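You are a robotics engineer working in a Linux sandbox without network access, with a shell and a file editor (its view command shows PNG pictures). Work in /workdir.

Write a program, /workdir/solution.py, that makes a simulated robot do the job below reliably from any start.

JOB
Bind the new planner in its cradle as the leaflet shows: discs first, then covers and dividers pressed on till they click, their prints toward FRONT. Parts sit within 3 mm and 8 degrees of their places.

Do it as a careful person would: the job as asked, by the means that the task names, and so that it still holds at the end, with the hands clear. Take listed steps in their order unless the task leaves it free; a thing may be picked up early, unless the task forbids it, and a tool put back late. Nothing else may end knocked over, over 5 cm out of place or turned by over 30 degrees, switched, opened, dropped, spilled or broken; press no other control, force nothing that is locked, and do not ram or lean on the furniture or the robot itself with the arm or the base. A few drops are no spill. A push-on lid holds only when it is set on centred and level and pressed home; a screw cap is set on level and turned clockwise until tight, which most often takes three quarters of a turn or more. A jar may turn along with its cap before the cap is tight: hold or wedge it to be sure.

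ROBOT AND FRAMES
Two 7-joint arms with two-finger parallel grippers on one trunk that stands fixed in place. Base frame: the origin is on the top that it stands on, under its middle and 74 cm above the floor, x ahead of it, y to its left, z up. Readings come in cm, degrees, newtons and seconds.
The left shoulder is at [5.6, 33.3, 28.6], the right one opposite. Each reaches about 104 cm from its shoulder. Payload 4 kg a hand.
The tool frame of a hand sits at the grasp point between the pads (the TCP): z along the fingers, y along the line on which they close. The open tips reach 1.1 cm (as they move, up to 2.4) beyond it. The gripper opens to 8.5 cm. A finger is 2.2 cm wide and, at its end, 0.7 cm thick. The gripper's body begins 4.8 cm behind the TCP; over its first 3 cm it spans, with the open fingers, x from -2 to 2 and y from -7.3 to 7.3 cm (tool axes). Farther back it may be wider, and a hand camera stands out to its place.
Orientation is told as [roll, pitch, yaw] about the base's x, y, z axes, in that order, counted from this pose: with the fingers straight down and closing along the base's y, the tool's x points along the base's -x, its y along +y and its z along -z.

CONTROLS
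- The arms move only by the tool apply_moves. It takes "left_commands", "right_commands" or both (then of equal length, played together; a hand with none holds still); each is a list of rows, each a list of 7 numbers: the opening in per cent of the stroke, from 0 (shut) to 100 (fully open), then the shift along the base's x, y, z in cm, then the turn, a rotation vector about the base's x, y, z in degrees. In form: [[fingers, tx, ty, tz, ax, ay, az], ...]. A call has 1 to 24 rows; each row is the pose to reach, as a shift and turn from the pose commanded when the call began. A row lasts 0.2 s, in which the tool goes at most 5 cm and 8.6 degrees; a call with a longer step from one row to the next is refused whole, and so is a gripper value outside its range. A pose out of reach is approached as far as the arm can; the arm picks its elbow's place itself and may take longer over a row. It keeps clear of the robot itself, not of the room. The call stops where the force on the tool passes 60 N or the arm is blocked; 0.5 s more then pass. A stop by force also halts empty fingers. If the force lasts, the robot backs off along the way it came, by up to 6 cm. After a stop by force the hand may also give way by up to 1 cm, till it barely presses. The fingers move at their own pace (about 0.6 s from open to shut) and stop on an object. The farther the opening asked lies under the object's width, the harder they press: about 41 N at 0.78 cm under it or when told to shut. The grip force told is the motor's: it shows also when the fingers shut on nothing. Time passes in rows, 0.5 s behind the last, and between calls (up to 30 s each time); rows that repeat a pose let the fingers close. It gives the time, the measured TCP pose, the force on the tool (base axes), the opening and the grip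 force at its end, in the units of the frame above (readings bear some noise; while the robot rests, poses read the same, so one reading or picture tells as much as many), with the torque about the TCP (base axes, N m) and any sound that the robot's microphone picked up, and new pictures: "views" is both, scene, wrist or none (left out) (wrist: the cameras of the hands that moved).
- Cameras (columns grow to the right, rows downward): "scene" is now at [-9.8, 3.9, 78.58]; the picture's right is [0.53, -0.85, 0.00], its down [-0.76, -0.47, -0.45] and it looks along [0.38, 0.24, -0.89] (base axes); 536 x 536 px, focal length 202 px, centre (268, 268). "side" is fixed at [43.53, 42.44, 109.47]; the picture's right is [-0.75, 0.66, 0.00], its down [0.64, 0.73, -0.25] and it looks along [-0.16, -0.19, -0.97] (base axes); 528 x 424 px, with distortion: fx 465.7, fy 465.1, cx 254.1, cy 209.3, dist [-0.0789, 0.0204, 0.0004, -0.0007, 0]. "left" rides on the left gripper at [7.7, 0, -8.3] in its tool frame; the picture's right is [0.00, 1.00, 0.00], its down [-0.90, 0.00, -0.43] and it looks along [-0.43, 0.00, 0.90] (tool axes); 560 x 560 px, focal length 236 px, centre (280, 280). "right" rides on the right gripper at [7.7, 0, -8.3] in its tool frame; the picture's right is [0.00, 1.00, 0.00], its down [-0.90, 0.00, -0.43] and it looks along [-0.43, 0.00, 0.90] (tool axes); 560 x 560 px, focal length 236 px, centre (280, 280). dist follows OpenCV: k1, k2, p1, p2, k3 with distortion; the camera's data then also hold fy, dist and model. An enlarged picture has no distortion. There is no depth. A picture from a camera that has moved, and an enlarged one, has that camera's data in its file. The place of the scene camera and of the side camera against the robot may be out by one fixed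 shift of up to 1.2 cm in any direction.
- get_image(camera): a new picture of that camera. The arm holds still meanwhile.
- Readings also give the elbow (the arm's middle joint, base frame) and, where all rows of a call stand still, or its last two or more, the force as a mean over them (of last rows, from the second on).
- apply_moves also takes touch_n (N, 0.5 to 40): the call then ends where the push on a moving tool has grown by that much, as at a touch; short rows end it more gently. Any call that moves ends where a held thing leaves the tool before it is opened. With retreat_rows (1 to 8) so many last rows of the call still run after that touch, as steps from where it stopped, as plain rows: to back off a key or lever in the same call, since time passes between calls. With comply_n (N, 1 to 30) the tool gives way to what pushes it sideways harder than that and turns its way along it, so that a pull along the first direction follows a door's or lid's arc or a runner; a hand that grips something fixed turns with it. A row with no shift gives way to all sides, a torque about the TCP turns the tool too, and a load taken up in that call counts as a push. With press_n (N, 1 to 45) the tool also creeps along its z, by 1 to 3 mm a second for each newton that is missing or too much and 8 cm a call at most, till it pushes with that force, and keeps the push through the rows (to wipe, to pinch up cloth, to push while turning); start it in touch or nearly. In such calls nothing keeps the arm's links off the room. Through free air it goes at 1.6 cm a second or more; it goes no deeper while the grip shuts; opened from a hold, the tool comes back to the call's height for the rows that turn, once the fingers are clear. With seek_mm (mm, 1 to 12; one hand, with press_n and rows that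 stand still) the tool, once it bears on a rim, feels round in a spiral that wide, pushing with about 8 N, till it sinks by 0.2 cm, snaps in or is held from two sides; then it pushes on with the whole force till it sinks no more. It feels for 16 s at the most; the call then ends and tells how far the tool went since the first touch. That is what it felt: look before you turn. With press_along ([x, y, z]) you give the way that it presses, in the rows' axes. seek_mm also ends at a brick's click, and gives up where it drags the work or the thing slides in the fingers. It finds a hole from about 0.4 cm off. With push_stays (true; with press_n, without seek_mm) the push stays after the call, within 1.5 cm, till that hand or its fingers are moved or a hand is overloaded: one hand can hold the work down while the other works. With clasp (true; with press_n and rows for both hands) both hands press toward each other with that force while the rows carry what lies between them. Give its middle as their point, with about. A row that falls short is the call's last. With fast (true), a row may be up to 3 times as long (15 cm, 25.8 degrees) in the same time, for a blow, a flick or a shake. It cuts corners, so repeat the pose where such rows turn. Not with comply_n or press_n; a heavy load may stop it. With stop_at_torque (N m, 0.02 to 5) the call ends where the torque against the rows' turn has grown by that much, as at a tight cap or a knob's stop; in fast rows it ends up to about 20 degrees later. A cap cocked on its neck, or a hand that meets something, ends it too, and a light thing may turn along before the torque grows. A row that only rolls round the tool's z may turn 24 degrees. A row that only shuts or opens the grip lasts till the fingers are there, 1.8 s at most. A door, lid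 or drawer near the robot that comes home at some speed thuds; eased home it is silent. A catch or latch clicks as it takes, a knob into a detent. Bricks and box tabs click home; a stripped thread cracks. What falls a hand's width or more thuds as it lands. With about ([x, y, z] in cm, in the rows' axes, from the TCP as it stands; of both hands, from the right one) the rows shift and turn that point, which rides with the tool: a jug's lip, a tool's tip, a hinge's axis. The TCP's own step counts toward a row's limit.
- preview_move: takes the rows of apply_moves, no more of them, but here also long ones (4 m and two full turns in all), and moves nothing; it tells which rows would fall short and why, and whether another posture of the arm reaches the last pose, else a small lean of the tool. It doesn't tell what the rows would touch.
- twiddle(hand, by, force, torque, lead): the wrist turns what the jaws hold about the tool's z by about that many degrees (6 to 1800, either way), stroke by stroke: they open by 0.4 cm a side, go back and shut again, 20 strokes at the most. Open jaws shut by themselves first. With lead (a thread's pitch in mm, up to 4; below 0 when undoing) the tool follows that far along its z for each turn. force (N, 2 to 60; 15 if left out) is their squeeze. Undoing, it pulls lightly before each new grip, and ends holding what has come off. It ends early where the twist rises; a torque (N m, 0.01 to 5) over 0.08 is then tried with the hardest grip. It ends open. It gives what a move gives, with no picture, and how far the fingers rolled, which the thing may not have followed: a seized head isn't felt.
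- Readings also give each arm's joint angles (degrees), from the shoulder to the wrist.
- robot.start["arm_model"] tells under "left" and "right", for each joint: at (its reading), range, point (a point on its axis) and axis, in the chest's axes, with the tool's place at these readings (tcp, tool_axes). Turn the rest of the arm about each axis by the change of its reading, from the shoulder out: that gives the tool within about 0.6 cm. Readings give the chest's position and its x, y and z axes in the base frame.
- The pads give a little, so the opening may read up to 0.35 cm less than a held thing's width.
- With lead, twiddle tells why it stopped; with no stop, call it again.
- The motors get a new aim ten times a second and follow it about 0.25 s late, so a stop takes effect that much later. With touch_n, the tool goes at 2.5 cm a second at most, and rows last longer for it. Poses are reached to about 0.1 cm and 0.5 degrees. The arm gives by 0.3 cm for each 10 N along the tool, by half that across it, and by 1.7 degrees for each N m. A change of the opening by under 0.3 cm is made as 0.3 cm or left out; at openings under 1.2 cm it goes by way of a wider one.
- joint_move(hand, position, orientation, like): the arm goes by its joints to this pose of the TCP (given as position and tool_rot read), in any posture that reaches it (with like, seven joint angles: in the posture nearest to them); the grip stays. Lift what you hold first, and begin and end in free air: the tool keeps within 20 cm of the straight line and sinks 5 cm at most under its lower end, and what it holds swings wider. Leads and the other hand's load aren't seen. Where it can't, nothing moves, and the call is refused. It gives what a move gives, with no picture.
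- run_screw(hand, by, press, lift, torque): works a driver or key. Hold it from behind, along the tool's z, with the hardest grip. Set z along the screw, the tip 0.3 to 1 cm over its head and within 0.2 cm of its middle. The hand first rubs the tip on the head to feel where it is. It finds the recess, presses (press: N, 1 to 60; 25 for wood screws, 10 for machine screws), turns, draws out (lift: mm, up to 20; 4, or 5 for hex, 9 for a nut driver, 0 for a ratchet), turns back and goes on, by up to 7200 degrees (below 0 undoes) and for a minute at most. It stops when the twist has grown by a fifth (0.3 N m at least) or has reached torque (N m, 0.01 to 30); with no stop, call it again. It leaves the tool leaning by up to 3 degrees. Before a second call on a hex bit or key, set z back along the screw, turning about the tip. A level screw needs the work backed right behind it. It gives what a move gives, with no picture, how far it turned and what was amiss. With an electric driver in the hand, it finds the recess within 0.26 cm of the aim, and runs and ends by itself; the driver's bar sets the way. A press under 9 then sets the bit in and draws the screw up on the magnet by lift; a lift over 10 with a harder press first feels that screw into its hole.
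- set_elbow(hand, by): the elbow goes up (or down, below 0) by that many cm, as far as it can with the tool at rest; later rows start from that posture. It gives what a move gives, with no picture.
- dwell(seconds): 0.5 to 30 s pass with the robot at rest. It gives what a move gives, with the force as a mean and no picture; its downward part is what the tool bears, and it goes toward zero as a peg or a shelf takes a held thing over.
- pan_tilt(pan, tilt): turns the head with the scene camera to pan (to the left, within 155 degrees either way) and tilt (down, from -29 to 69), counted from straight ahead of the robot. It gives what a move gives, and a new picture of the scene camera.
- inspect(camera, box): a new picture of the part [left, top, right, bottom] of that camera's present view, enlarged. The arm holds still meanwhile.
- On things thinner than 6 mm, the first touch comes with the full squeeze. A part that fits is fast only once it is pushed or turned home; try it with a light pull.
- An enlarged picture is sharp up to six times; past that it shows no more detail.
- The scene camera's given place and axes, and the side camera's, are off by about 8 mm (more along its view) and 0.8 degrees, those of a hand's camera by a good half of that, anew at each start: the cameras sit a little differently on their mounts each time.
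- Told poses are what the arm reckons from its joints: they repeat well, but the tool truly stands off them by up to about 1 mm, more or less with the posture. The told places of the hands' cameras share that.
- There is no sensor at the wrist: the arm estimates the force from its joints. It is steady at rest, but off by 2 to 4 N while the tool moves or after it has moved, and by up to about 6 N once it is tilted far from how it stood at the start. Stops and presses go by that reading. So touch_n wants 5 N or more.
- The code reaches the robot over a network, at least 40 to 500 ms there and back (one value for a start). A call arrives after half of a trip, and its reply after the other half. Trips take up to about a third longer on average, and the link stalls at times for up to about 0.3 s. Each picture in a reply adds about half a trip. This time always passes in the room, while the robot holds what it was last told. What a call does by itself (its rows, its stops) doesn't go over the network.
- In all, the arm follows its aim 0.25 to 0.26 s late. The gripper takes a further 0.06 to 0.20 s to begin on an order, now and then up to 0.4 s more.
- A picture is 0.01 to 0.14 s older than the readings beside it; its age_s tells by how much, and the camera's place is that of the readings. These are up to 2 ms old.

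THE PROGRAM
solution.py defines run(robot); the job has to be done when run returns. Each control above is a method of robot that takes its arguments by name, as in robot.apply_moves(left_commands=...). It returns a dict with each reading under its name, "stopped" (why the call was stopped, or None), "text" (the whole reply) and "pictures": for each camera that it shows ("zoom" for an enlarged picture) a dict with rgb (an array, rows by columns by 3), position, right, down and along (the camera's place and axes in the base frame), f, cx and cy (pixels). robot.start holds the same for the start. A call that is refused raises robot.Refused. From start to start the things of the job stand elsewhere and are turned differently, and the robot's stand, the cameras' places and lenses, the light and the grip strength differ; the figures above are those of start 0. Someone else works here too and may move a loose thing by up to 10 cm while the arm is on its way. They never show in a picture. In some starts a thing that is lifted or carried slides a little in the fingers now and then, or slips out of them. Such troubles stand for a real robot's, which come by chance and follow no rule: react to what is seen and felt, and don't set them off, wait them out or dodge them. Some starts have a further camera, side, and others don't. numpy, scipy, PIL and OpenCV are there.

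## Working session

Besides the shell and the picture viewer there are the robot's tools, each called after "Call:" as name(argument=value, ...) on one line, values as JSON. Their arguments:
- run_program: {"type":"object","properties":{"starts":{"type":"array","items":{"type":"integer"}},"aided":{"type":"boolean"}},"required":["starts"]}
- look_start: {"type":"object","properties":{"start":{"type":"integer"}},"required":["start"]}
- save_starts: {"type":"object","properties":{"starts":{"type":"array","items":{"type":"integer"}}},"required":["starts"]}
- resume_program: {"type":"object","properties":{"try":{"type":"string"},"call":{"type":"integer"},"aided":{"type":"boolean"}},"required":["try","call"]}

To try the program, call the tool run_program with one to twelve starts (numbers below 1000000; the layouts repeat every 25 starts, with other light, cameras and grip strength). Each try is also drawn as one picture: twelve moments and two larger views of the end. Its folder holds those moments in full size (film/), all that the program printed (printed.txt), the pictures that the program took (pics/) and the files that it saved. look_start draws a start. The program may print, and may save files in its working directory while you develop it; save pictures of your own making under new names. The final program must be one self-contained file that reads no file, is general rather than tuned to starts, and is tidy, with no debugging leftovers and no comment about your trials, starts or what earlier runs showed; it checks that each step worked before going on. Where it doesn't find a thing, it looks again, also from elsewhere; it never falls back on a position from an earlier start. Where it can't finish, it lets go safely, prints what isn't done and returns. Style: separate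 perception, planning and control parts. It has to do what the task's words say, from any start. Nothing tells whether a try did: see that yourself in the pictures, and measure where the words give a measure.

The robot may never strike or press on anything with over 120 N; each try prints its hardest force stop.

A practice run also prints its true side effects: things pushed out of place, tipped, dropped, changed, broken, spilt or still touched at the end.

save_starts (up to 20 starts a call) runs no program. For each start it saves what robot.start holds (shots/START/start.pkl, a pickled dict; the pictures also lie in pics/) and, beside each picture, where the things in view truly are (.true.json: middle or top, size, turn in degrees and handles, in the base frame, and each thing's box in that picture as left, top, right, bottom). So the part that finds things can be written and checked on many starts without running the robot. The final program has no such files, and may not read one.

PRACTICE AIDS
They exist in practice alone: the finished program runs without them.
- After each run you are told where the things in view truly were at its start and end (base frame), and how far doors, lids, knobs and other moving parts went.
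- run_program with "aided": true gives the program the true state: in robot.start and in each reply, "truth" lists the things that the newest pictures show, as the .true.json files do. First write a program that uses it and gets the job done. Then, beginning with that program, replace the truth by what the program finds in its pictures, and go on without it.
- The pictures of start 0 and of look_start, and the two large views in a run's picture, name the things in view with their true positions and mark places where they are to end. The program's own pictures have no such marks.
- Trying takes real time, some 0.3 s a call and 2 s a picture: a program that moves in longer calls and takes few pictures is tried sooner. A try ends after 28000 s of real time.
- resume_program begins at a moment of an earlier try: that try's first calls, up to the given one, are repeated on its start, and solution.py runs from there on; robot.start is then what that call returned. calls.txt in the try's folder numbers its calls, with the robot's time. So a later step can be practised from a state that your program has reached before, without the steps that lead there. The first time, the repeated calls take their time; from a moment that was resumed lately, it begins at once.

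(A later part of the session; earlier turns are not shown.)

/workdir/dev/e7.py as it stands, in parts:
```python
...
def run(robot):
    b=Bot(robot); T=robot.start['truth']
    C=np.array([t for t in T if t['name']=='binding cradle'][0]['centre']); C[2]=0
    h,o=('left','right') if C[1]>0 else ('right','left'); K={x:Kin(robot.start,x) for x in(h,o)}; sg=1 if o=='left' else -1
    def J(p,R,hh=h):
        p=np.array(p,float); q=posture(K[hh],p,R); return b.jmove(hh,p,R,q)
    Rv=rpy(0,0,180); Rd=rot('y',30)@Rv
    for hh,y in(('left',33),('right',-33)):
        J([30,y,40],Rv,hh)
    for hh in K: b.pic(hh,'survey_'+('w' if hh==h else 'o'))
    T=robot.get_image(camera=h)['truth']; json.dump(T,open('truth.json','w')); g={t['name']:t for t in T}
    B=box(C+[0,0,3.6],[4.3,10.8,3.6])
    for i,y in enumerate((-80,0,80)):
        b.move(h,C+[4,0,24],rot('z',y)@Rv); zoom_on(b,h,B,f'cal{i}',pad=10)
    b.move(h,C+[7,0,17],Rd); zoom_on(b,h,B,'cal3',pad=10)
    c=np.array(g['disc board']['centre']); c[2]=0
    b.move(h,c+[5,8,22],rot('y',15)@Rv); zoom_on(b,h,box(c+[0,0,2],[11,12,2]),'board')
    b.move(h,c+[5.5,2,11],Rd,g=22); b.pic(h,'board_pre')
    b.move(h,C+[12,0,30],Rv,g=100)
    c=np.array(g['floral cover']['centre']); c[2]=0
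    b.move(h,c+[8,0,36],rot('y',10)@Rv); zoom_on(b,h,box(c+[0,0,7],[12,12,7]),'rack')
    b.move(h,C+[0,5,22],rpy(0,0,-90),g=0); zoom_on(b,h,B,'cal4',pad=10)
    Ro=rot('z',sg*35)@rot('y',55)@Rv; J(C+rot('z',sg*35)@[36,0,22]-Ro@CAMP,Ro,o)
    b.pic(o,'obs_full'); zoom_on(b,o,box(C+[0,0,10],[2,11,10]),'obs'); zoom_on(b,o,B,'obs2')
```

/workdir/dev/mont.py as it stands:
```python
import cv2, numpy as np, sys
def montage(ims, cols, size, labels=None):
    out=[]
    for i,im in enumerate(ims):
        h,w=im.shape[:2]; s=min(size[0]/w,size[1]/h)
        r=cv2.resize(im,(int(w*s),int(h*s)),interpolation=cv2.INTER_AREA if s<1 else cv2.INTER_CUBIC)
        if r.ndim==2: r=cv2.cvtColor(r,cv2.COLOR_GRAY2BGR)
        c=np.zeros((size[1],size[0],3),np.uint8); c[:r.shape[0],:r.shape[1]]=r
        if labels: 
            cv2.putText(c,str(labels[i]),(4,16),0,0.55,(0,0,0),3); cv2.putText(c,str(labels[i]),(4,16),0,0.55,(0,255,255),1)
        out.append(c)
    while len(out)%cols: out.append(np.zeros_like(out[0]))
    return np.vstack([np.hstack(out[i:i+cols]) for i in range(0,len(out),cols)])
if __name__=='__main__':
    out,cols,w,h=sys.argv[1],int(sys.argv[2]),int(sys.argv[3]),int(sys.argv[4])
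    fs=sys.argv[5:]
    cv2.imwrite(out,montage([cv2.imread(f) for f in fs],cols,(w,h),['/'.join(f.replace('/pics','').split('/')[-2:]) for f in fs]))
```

```bash
cd /workdir; grep -lE "reach,|stopped" runs/009*/log.txt; python3 dev/mont.py dev/m.png 7 275 275 $(for r in runs/009*; do for n in survey_w cal0 cal3 board board_pre rack obs; do echo $r/$n.png; done; done)
```

```text
[ WARN:0@0.035] global loadsave.cpp:275 findDecoder imread_('runs/009_start0/board.png'): can't open/read file: check file path/integrity
[ WARN:0@0.035] global loadsave.cpp:275 findDecoder imread_('runs/009_start0/board_pre.png'): can't open/read file: check file path/integrity
[ WARN:0@0.035] global loadsave.cpp:275 findDecoder imread_('runs/009_start0/rack.png'): can't open/read file: check file path/integrity
[ WARN:0@0.035] global loadsave.cpp:275 findDecoder imread_('runs/009_start0/obs.png'): can't open/read file: check file path/integrity
[ WARN:0@0.054] global loadsave.cpp:275 findDecoder imread_('runs/009_start1/board.png'): can't open/read file: check file path/integrity
[ WARN:0@0.054] global loadsave.cpp:275 findDecoder imread_('runs/009_start1/board_pre.png'): can't open/read file: check file path/integrity
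[ WARN:0@0.054] global loadsave.cpp:275 findDecoder imread_('runs/009_start1/rack.png'): can't open/read file: check file path/integrity
[ WARN:0@0.054] global loadsave.cpp:275 findDecoder imread_('runs/009_start1/obs.png'): can't open/read file: check file path/integrity
[ WARN:0@0.073] global loadsave.cpp:275 findDecoder imread_('runs/009_start13/board.png'): can't open/read file: check file path/integrity
[ WARN:0@0.073] global loadsave.cpp:275 findDecoder imread_('runs/009_start13/board_pre.png'): can't open/read file: check file path/integrity
[ WARN:0@0.073] global loadsave.cpp:275 findDecoder imread_('runs/009_start13/rack.png'): can't open/read file: check file path/integrity
[ WARN:0@0.073] global loadsave.cpp:275 findDecoder imread_('runs/009_start13/obs.png'): can't open/read file: check file path/integrity
[ WARN:0@0.092] global loadsave.cpp:275 findDecoder imread_('runs/009_start16/board.png'): can't open/read file: check file path/integrity
[ WARN:0@0.092] global loadsave.cpp:275 findDecoder imread_('runs/009_start16/board_pre.png'): can't open/read file: check file path/integrity
[ WARN:0@0.092] global loadsave.cpp:275 findDecoder imread_('runs/009_start16/rack.png'): can't open/read file: check file path/integrity
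[ WARN:0@0.092] global loadsave.cpp:275 findDecoder imread_('runs/009_start16/obs.png'): can't open/read file: check file path/integrity
[ WARN:0@0.110] global loadsave.cpp:275 findDecoder imread_('runs/009_start6/board.png'): can't open/read file: check file path/integrity
[ WARN:0@0.110] global loadsave.cpp:275 findDecoder imread_('runs/009_start6/board_pre.png'): can't open/read file: check file path/integrity
[ WARN:0@0.110] global loadsave.cpp:275 findDecoder imread_('runs/009_start6/rack.png'): can't open/read file: check file path/integrity
[ WARN:0@0.110] global loadsave.cpp:275 findDecoder imread_('runs/009_start6/obs.png'): can't open/read file: check file path/integrity
[ WARN:0@0.128] global loadsave.cpp:275 findDecoder imread_('runs/009_start8/board.png'): can't open/read file: check file path/integrity
[ WARN:0@0.128] global loadsave.cpp:275 findDecoder imread_('runs/009_start8/board_pre.png'): can't open/read file: check file path/integrity
[ WARN:0@0.128] global loadsave.cpp:275 findDecoder imread_('runs/009_start8/rack.png'): can't open/read file: check file path/integrity
[ WARN:0@0.128] global loadsave.cpp:275 findDecoder imread_('runs/009_start8/obs.png'): can't open/read file: check file path/integrity
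Traceback (most recent call last):
  File "/workdir/dev/mont.py", line 17, in <module>
    cv2.imwrite(out,montage([cv2.imread(f) for f in fs],cols,(w,h),['/'.join(f.replace('/pics','').split('/')[-2:]) for f in fs]))
                    ~~~~~~~^^^^^^^^^^^^^^^^^^^^^^^^^^^^^^^^^^^^^^^^^^^^^^^^^^^^^^^^^^^^^^^^^^^^^^^^^^^^^^^^^^^^^^^^^^^^^^^^^^^^^^
  File "/workdir/dev/mont.py", line 5, in montage
    h,w=im.shape[:2]; s=min(size[0]/w,size[1]/h)
        ^^^^^^^^
AttributeError: 'NoneType' object has no attribute 'shape'
```

View /workdir/dev/m.png

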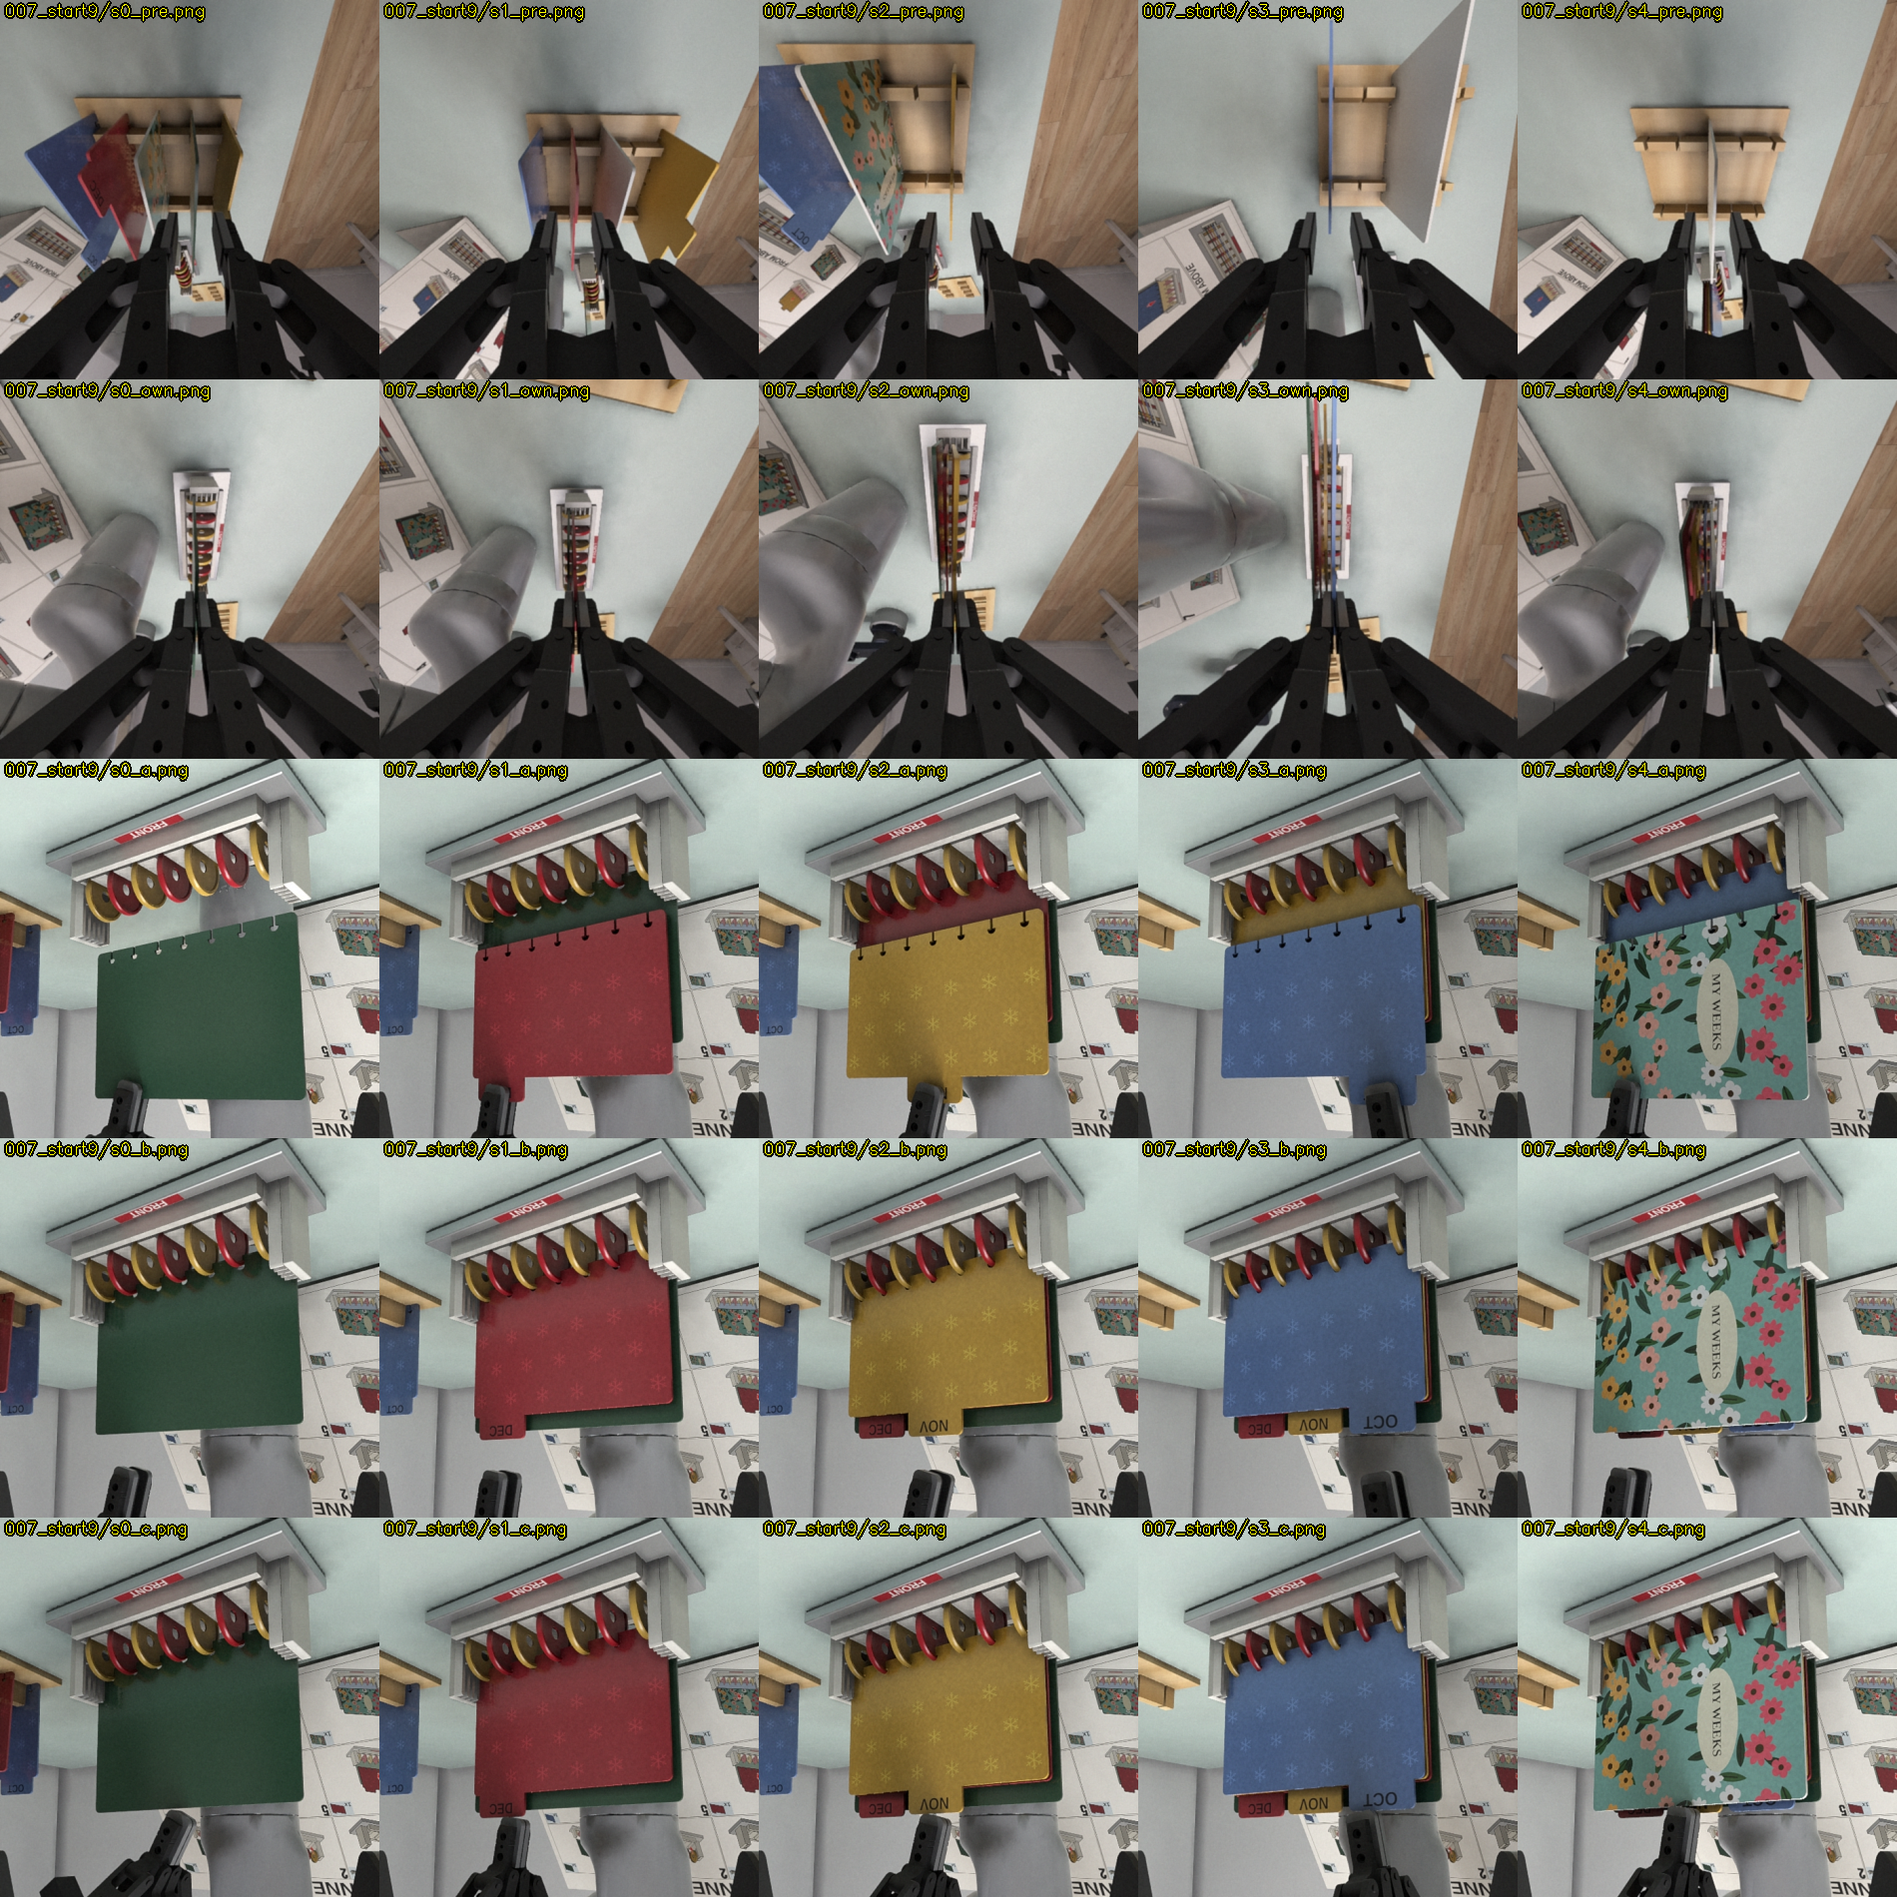

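```bash
cd /workdir; sed -i "s/T=robot.get_image(camera=h)\['truth'\]; json/json/; s/c=np.array(g\['disc board'\]\['centre'\])/c=np.mean([t['centre'] for t in T if 'binding disc' in t['name']],0)/" dev/e7.py; cat dev/lib0.py dev/lib1.py dev/e7.py > solution.py; rm dev/m.png
```

```text
(no output)
```

Call:
run_program(starts=[0,1,6,8,13,16], aided=true)

```text
start 0: the program ran to its end; ended at 51 s after 25 calls; force stops 0; side effects: none; picture: runs/010_start0/film.png
truly, at the start (base frame, cm): binding cradle middle [18.0, 23.0, 3.6], turned 90.0 degrees; gold binding disc middle [25.3, -1.1, 3.0], turned -178.0 degrees; red binding disc middle [25.8, -14.6, 3.0], turned -178.0 degrees; gold binding disc middle [17.4, -3.6, 3.0], turned -178.0 degrees; red binding disc middle [17.5, -8.1, 3.0], turned -178.0 degrees; gold binding disc middle [25.6, -10.1, 3.0], turned -178.0 degrees; red binding disc middle [25.4, -5.6, 3.0], turned -178.0 degrees; gold binding disc middle [17.7, -12.6, 3.0], turned -178.0 degrees; plain cover middle [25.3, 52.7, 7.2], turned 73.0 degrees; december divider middle [17.3, 55.1, 7.4], turned 73.0 degrees; november divider middle [29.0, 51.6, 7.3], turned 73.0 degrees; october divider middle [12.9, 56.4, 7.4], turned 73.0 degrees; floral cover middle [21.3, 53.9, 7.2], turned 73.0 degrees; disc board middle [21.4, -8.0, 1.0], turned 92.0 degrees; cover rack middle [21.1, 54.0, 1.7], turned 73.0 degrees
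truly, at the end (base frame, cm): binding cradle middle [18.0, 23.0, 3.6], turned 90.0 degrees; gold binding disc middle [25.3, -1.1, 3.0], turned -178.0 degrees; red binding disc middle [25.8, -14.6, 3.0], turned -178.0 degrees; gold binding disc middle [17.4, -3.6, 3.0], turned -178.0 degrees; red binding disc middle [17.5, -8.1, 3.0], turned -178.0 degrees; gold binding disc middle [25.6, -10.1, 3.0], turned -178.0 degrees; red binding disc middle [25.4, -5.6, 3.0], turned -178.0 degrees; gold binding disc middle [17.7, -12.6, 3.0], turned -178.0 degrees; plain cover middle [25.3, 52.7, 7.2], turned 73.0 degrees; december divider middle [17.3, 55.1, 7.4], turned 73.0 degrees; november divider middle [29.0, 51.6, 7.3], turned 73.0 degrees; october divider middle [12.9, 56.4, 7.4], turned 73.0 degrees; floral cover middle [21.3, 53.9, 7.2], turned 73.0 degrees; binding leaflet middle [-12.1, 28.8, 13.3], turned 85.0 degrees; disc board middle [21.4, -8.0, 1.0], turned 92.0 degrees; cover rack middle [21.1, 54.0, 1.7], turned 73.0 degrees

start 1: the program ran to its end; ended at 40 s after 25 calls; force stops 0; side effects: none; picture: runs/010_start1/film.png
truly, at the start (base frame, cm): binding cradle middle [18.0, 33.0, 3.6], turned 90.0 degrees; gold binding disc middle [24.9, 9.2, 3.0], turned -171.0 degrees; red binding disc middle [26.9, -4.2, 3.0], turned -171.0 degrees; gold binding disc middle [17.3, 5.7, 3.0], turned -171.0 degrees; red binding disc middle [18.0, 1.3, 3.0], turned -171.0 degrees; gold binding disc middle [26.2, 0.3, 3.0], turned -171.0 degrees; red binding disc middle [25.6, 4.7, 3.0], turned -171.0 degrees; gold binding disc middle [18.7, -3.1, 3.0], turned -171.0 degrees; plain cover middle [25.5, 65.7, 7.2], turned 121.0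 degrees; december divider middle [18.2, 61.4, 7.4], turned 121.0 degrees; november divider middle [28.8, 67.6, 7.3], turned 121.0 degrees; october divider middle [14.3, 59.1, 7.4], turned 121.0 degrees; floral cover middle [21.9, 63.5, 7.2], turned 121.0 degrees; disc board middle [21.9, 1.9, 1.0], turned 99.0 degrees; cover rack middle [21.7, 63.4, 1.7], turned 121.0 degrees
truly, at the end (base frame, cm): binding cradle middle [18.0, 33.0, 3.6], turned 90.0 degrees; gold binding disc middle [24.9, 9.2, 3.0], turned -171.0 degrees; red binding disc middle [26.9, -4.2, 3.0], turned -171.0 degrees; gold binding disc middle [17.3, 5.7, 3.0], turned -171.0 degrees; red binding disc middle [18.0, 1.3, 3.0], turned -171.0 degrees; gold binding disc middle [26.2, 0.3, 3.0], turned -171.0 degrees; red binding disc middle [25.6, 4.7, 3.0], turned -171.0 degrees; gold binding disc middle [18.7, -3.1, 3.0], turned -171.0 degrees; plain cover middle [25.5, 65.7, 7.2], turned 121.0 degrees; december divider middle [18.2, 61.4, 7.4], turned 121.0 degrees; november divider middle [28.8, 67.6, 7.3], turned 121.0 degrees; october divider middle [14.3, 59.1, 7.4], turned 121.0 degrees; floral cover middle [21.9, 63.5, 7.2], turned 121.0 degrees; disc board middle [21.9, 1.9, 1.0], turned 99.0 degrees; cover rack middle [21.7, 63.4, 1.7], turned 121.0 degrees; binding leaflet middle [-13.0, 31.9, 13.3], turned 80.0 degrees

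start 6: the program ran to its end; ended at 43 s after 25 calls; force stops 0; side effects: none; picture: runs/010_start6/film.png
truly, at the start (base frame, cm): binding cradle middle [18.0, -32.0, 3.6], turned 90.0 degrees; gold binding disc middle [26.3, -56.9, 3.0], turned 179.0 degrees; red binding disc middle [26.1, -70.4, 3.0], turned 179.0 degrees; gold binding disc middle [18.3, -59.0, 3.0], turned 179.0 degrees; red binding disc middle [18.2, -63.5, 3.0], turned 179.0 degrees; gold binding disc middle [26.2, -65.9, 3.0], turned 179.0 degrees; red binding disc middle [26.2, -61.4, 3.0], turned 179.0 degrees; gold binding disc middle [18.2, -68.0, 3.0], turned 179.0 degrees; plain cover middle [26.1, 0.5, 7.2], turned 92.0 degrees; december divider middle [17.7, 0.2, 7.4], turned 92.0 degrees; november divider middle [29.9, 0.6, 7.3], turned 92.0 degrees; october divider middle [13.1, 0.0, 7.4], turned 92.0 degrees; floral cover middle [21.9, 0.3, 7.2], turned 92.0 degrees; disc board middle [22.1, -63.6, 1.0], turned 89.0 degrees; cover rack middle [21.7, 0.3, 1.7], turned 92.0 degrees
truly, at the end (base frame, cm): binding cradle middle [18.0, -32.0, 3.6], turned 90.0 degrees; gold binding disc middle [26.3, -56.9, 3.0], turned 179.0 degrees; red binding disc middle [26.1, -70.4, 3.0], turned 179.0 degrees; gold binding disc middle [18.3, -59.0, 3.0], turned 179.0 degrees; red binding disc middle [18.2, -63.5, 3.0], turned 179.0 degrees; gold binding disc middle [26.2, -65.9, 3.0], turned 179.0 degrees; red binding disc middle [26.2, -61.4, 3.0], turned 179.0 degrees; gold binding disc middle [18.2, -68.0, 3.0], turned 179.0 degrees; plain cover middle [26.1, 0.5, 7.2], turned 92.0 degrees; december divider middle [17.7, 0.2, 7.4], turned 92.0 degrees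; november divider middle [29.9, 0.6, 7.3], turned 92.0 degrees; october divider middle [13.1, 0.0, 7.4], turned 92.0 degrees; floral cover middle [21.9, 0.3, 7.2], turned 92.0 degrees; binding leaflet middle [-11.3, -29.8, 13.3], turned 91.0 degrees; cover rack middle [21.7, 0.3, 1.7], turned 92.0 degrees; disc board middle [22.1, -63.6, 1.0], turned 89.0 degrees

start 8: the program ran to its end; ended at 49 s after 25 calls; force stops 0; side effects: none; picture: runs/010_start8/film.png
truly, at the start (base frame, cm): binding cradle middle [18.0, 33.0, 3.6], turned 90.0 degrees; gold binding disc middle [24.9, 9.5, 3.0], turned -168.0 degrees; red binding disc middle [27.8, -3.7, 3.0], turned -168.0 degrees; gold binding disc middle [17.5, 5.6, 3.0], turned -168.0 degrees; red binding disc middle [18.5, 1.2, 3.0], turned -168.0 degrees; gold binding disc middle [26.8, 0.7, 3.0], turned -168.0 degrees; red binding disc middle [25.8, 5.1, 3.0], turned -168.0 degrees; gold binding disc middle [19.5, -3.2, 3.0], turned -168.0 degrees; plain cover middle [25.9, 58.6, 7.2], turned 70.0 degrees; december divider middle [18.1, 61.6, 7.4], turned 70.0 degrees; november divider middle [29.5, 57.3, 7.3], turned 70.0 degrees; october divider middle [13.8, 63.2, 7.4], turned 70.0 degrees; floral cover middle [22.0, 60.1, 7.2], turned 70.0 degrees; disc board middle [22.3, 2.0, 1.0], turned 102.0 degrees; cover rack middle [21.8, 60.2, 1.7], turned 70.0 degrees
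truly, at the end (base frame, cm): binding cradle middle [18.0, 33.0, 3.6], turned 90.0 degrees; gold binding disc middle [24.9, 9.5, 3.0], turned -168.0 degrees; red binding disc middle [27.8, -3.7, 3.0], turned -168.0 degrees; gold binding disc middle [17.5, 5.6, 3.0], turned -168.0 degrees; red binding disc middle [18.5, 1.2, 3.0], turned -168.0 degrees; gold binding disc middle [26.8, 0.7, 3.0], turned -168.0 degrees; red binding disc middle [25.8, 5.1, 3.0], turned -168.0 degrees; gold binding disc middle [19.5, -3.2, 3.0], turned -168.0 degrees; plain cover middle [25.9, 58.6, 7.2], turned 70.0 degrees; december divider middle [18.1, 61.6, 7.4], turned 70.0 degrees; november divider middle [29.5, 57.3, 7.3], turned 70.0 degrees; october divider middle [13.8, 63.2, 7.4], turned 70.0 degrees; floral cover middle [22.0, 60.1, 7.2], turned 70.0 degrees; cover rack middle [21.8, 60.2, 1.7], turned 70.0 degrees; disc board middle [22.3, 2.0, 1.0], turned 102.0 degrees; binding leaflet middle [-13.0, 36.3, 13.3], turned 93.0 degrees

start 13: the program ran to its end; ended at 55 s after 25 calls; force stops 0; side effects: none; picture: runs/010_start13/film.png
truly, at the start (base frame, cm): binding cradle middle [18.0, -32.0, 3.6], turned 90.0 degrees; gold binding disc middle [26.1, -56.3, 3.0], turned 180.0 degrees; red binding disc middle [26.1, -69.8, 3.0], turned 180.0 degrees; gold binding disc middle [18.1, -58.5, 3.0], turned 180.0 degrees; red binding disc middle [18.1, -63.0, 3.0], turned 180.0 degrees; gold binding disc middle [26.1, -65.3, 3.0], turned 180.0 degrees; red binding disc middle [26.1, -60.8, 3.0], turned 180.0 degrees; gold binding disc middle [18.1, -67.5, 3.0], turned 180.0 degrees; plain cover middle [27.0, -2.4, 7.2], turned 113.0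 degrees; december divider middle [19.3, -5.7, 7.4], turned 113.0 degrees; november divider middle [30.6, -0.9, 7.3], turned 113.0 degrees; october divider middle [15.1, -7.4, 7.4], turned 113.0 degrees; floral cover middle [23.2, -4.0, 7.2], turned 113.0 degrees; cover rack middle [23.0, -4.1, 1.7], turned 113.0 degrees; disc board middle [22.0, -63.0, 1.0], turned 90.0 degrees
truly, at the end (base frame, cm): binding cradle middle [18.0, -32.0, 3.6], turned 90.0 degrees; gold binding disc middle [26.1, -56.3, 3.0], turned 180.0 degrees; red binding disc middle [26.1, -69.8, 3.0], turned 180.0 degrees; gold binding disc middle [18.1, -58.5, 3.0], turned 180.0 degrees; red binding disc middle [18.1, -63.0, 3.0], turned 180.0 degrees; gold binding disc middle [26.1, -65.3, 3.0], turned 180.0 degrees; red binding disc middle [26.1, -60.8, 3.0], turned 180.0 degrees; gold binding disc middle [18.1, -67.5, 3.0], turned 180.0 degrees; plain cover middle [27.0, -2.4, 7.2], turned 113.0 degrees; december divider middle [19.3, -5.7, 7.4], turned 113.0 degrees; november divider middle [30.6, -0.9, 7.3], turned 113.0 degrees; october divider middle [15.1, -7.4, 7.4], turned 113.0 degrees; floral cover middle [23.2, -4.0, 7.2], turned 113.0 degrees; cover rack middle [23.0, -4.1, 1.7], turned 113.0 degrees; binding leaflet middle [-13.7, -30.1, 13.3], turned 93.0 degrees; disc board middle [22.0, -63.0, 1.0], turned 90.0 degrees

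start 16: the program ran to its end; ended at 55 s after 25 calls; force stops 0; side effects: none; picture: runs/010_start16/film.png
truly, at the start (base frame, cm): binding cradle middle [18.0, -27.0, 3.6], turned 90.0 degrees; gold binding disc middle [26.1, -51.3, 3.0], turned 180.0 degrees; red binding disc middle [26.1, -64.8, 3.0], turned 180.0 degrees; gold binding disc middle [18.1, -53.5, 3.0], turned 180.0 degrees; red binding disc middle [18.1, -58.0, 3.0], turned 180.0 degrees; gold binding disc middle [26.1, -60.3, 3.0], turned 180.0 degrees; red binding disc middle [26.1, -55.8, 3.0], turned 180.0 degrees; gold binding disc middle [18.1, -62.5, 3.0], turned 180.0 degrees; plain cover middle [25.5, 4.5, 7.2], turned 116.0 degrees; december divider middle [18.0, 0.8, 7.4], turned 116.0 degrees; november divider middle [29.0, 6.1, 7.3], turned 116.0 degrees; october divider middle [13.8, -1.1, 7.4], turned 116.0 degrees; floral cover middle [21.7, 2.7, 7.2], turned 116.0 degrees; disc board middle [22.0, -58.0, 1.0], turned 90.0 degrees
truly, at the end (base frame, cm): binding cradle middle [18.0, -27.0, 3.6], turned 90.0 degrees; gold binding disc middle [26.1, -51.3, 3.0], turned 180.0 degrees; red binding disc middle [26.1, -64.8, 3.0], turned 180.0 degrees; gold binding disc middle [18.1, -53.5, 3.0], turned 180.0 degrees; red binding disc middle [18.1, -58.0, 3.0], turned 180.0 degrees; gold binding disc middle [26.1, -60.3, 3.0], turned 180.0 degrees; red binding disc middle [26.1, -55.8, 3.0], turned 180.0 degrees; gold binding disc middle [18.1, -62.5, 3.0], turned 180.0 degrees; plain cover middle [25.5, 4.5, 7.2], turned 116.0 degrees; december divider middle [18.0, 0.8, 7.4], turned 116.0 degrees; november divider middle [29.0, 6.1, 7.3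], turned 116.0 degrees; october divider middle [13.8, -1.1, 7.4], turned 116.0 degrees; floral cover middle [21.7, 2.7, 7.2], turned 116.0 degrees; cover rack middle [21.6, 2.6, 1.7], turned 116.0 degrees; binding leaflet middle [-13.5, -26.8, 13.3], turned 87.0 degrees; disc board middle [22.0, -58.0, 1.0], turned 90.0 degrees
```

```bash
cd /workdir; grep -lE "reach,|stopped" runs/010*/log.txt; python3 dev/mont.py dev/m.png 7 275 275 $(for r in runs/010*; do for n in survey_w cal0 cal3 board board_pre rack obs; do ls $r/$n.png; done; done) 2>&1 | tail -3
```

```text
(no output)
```

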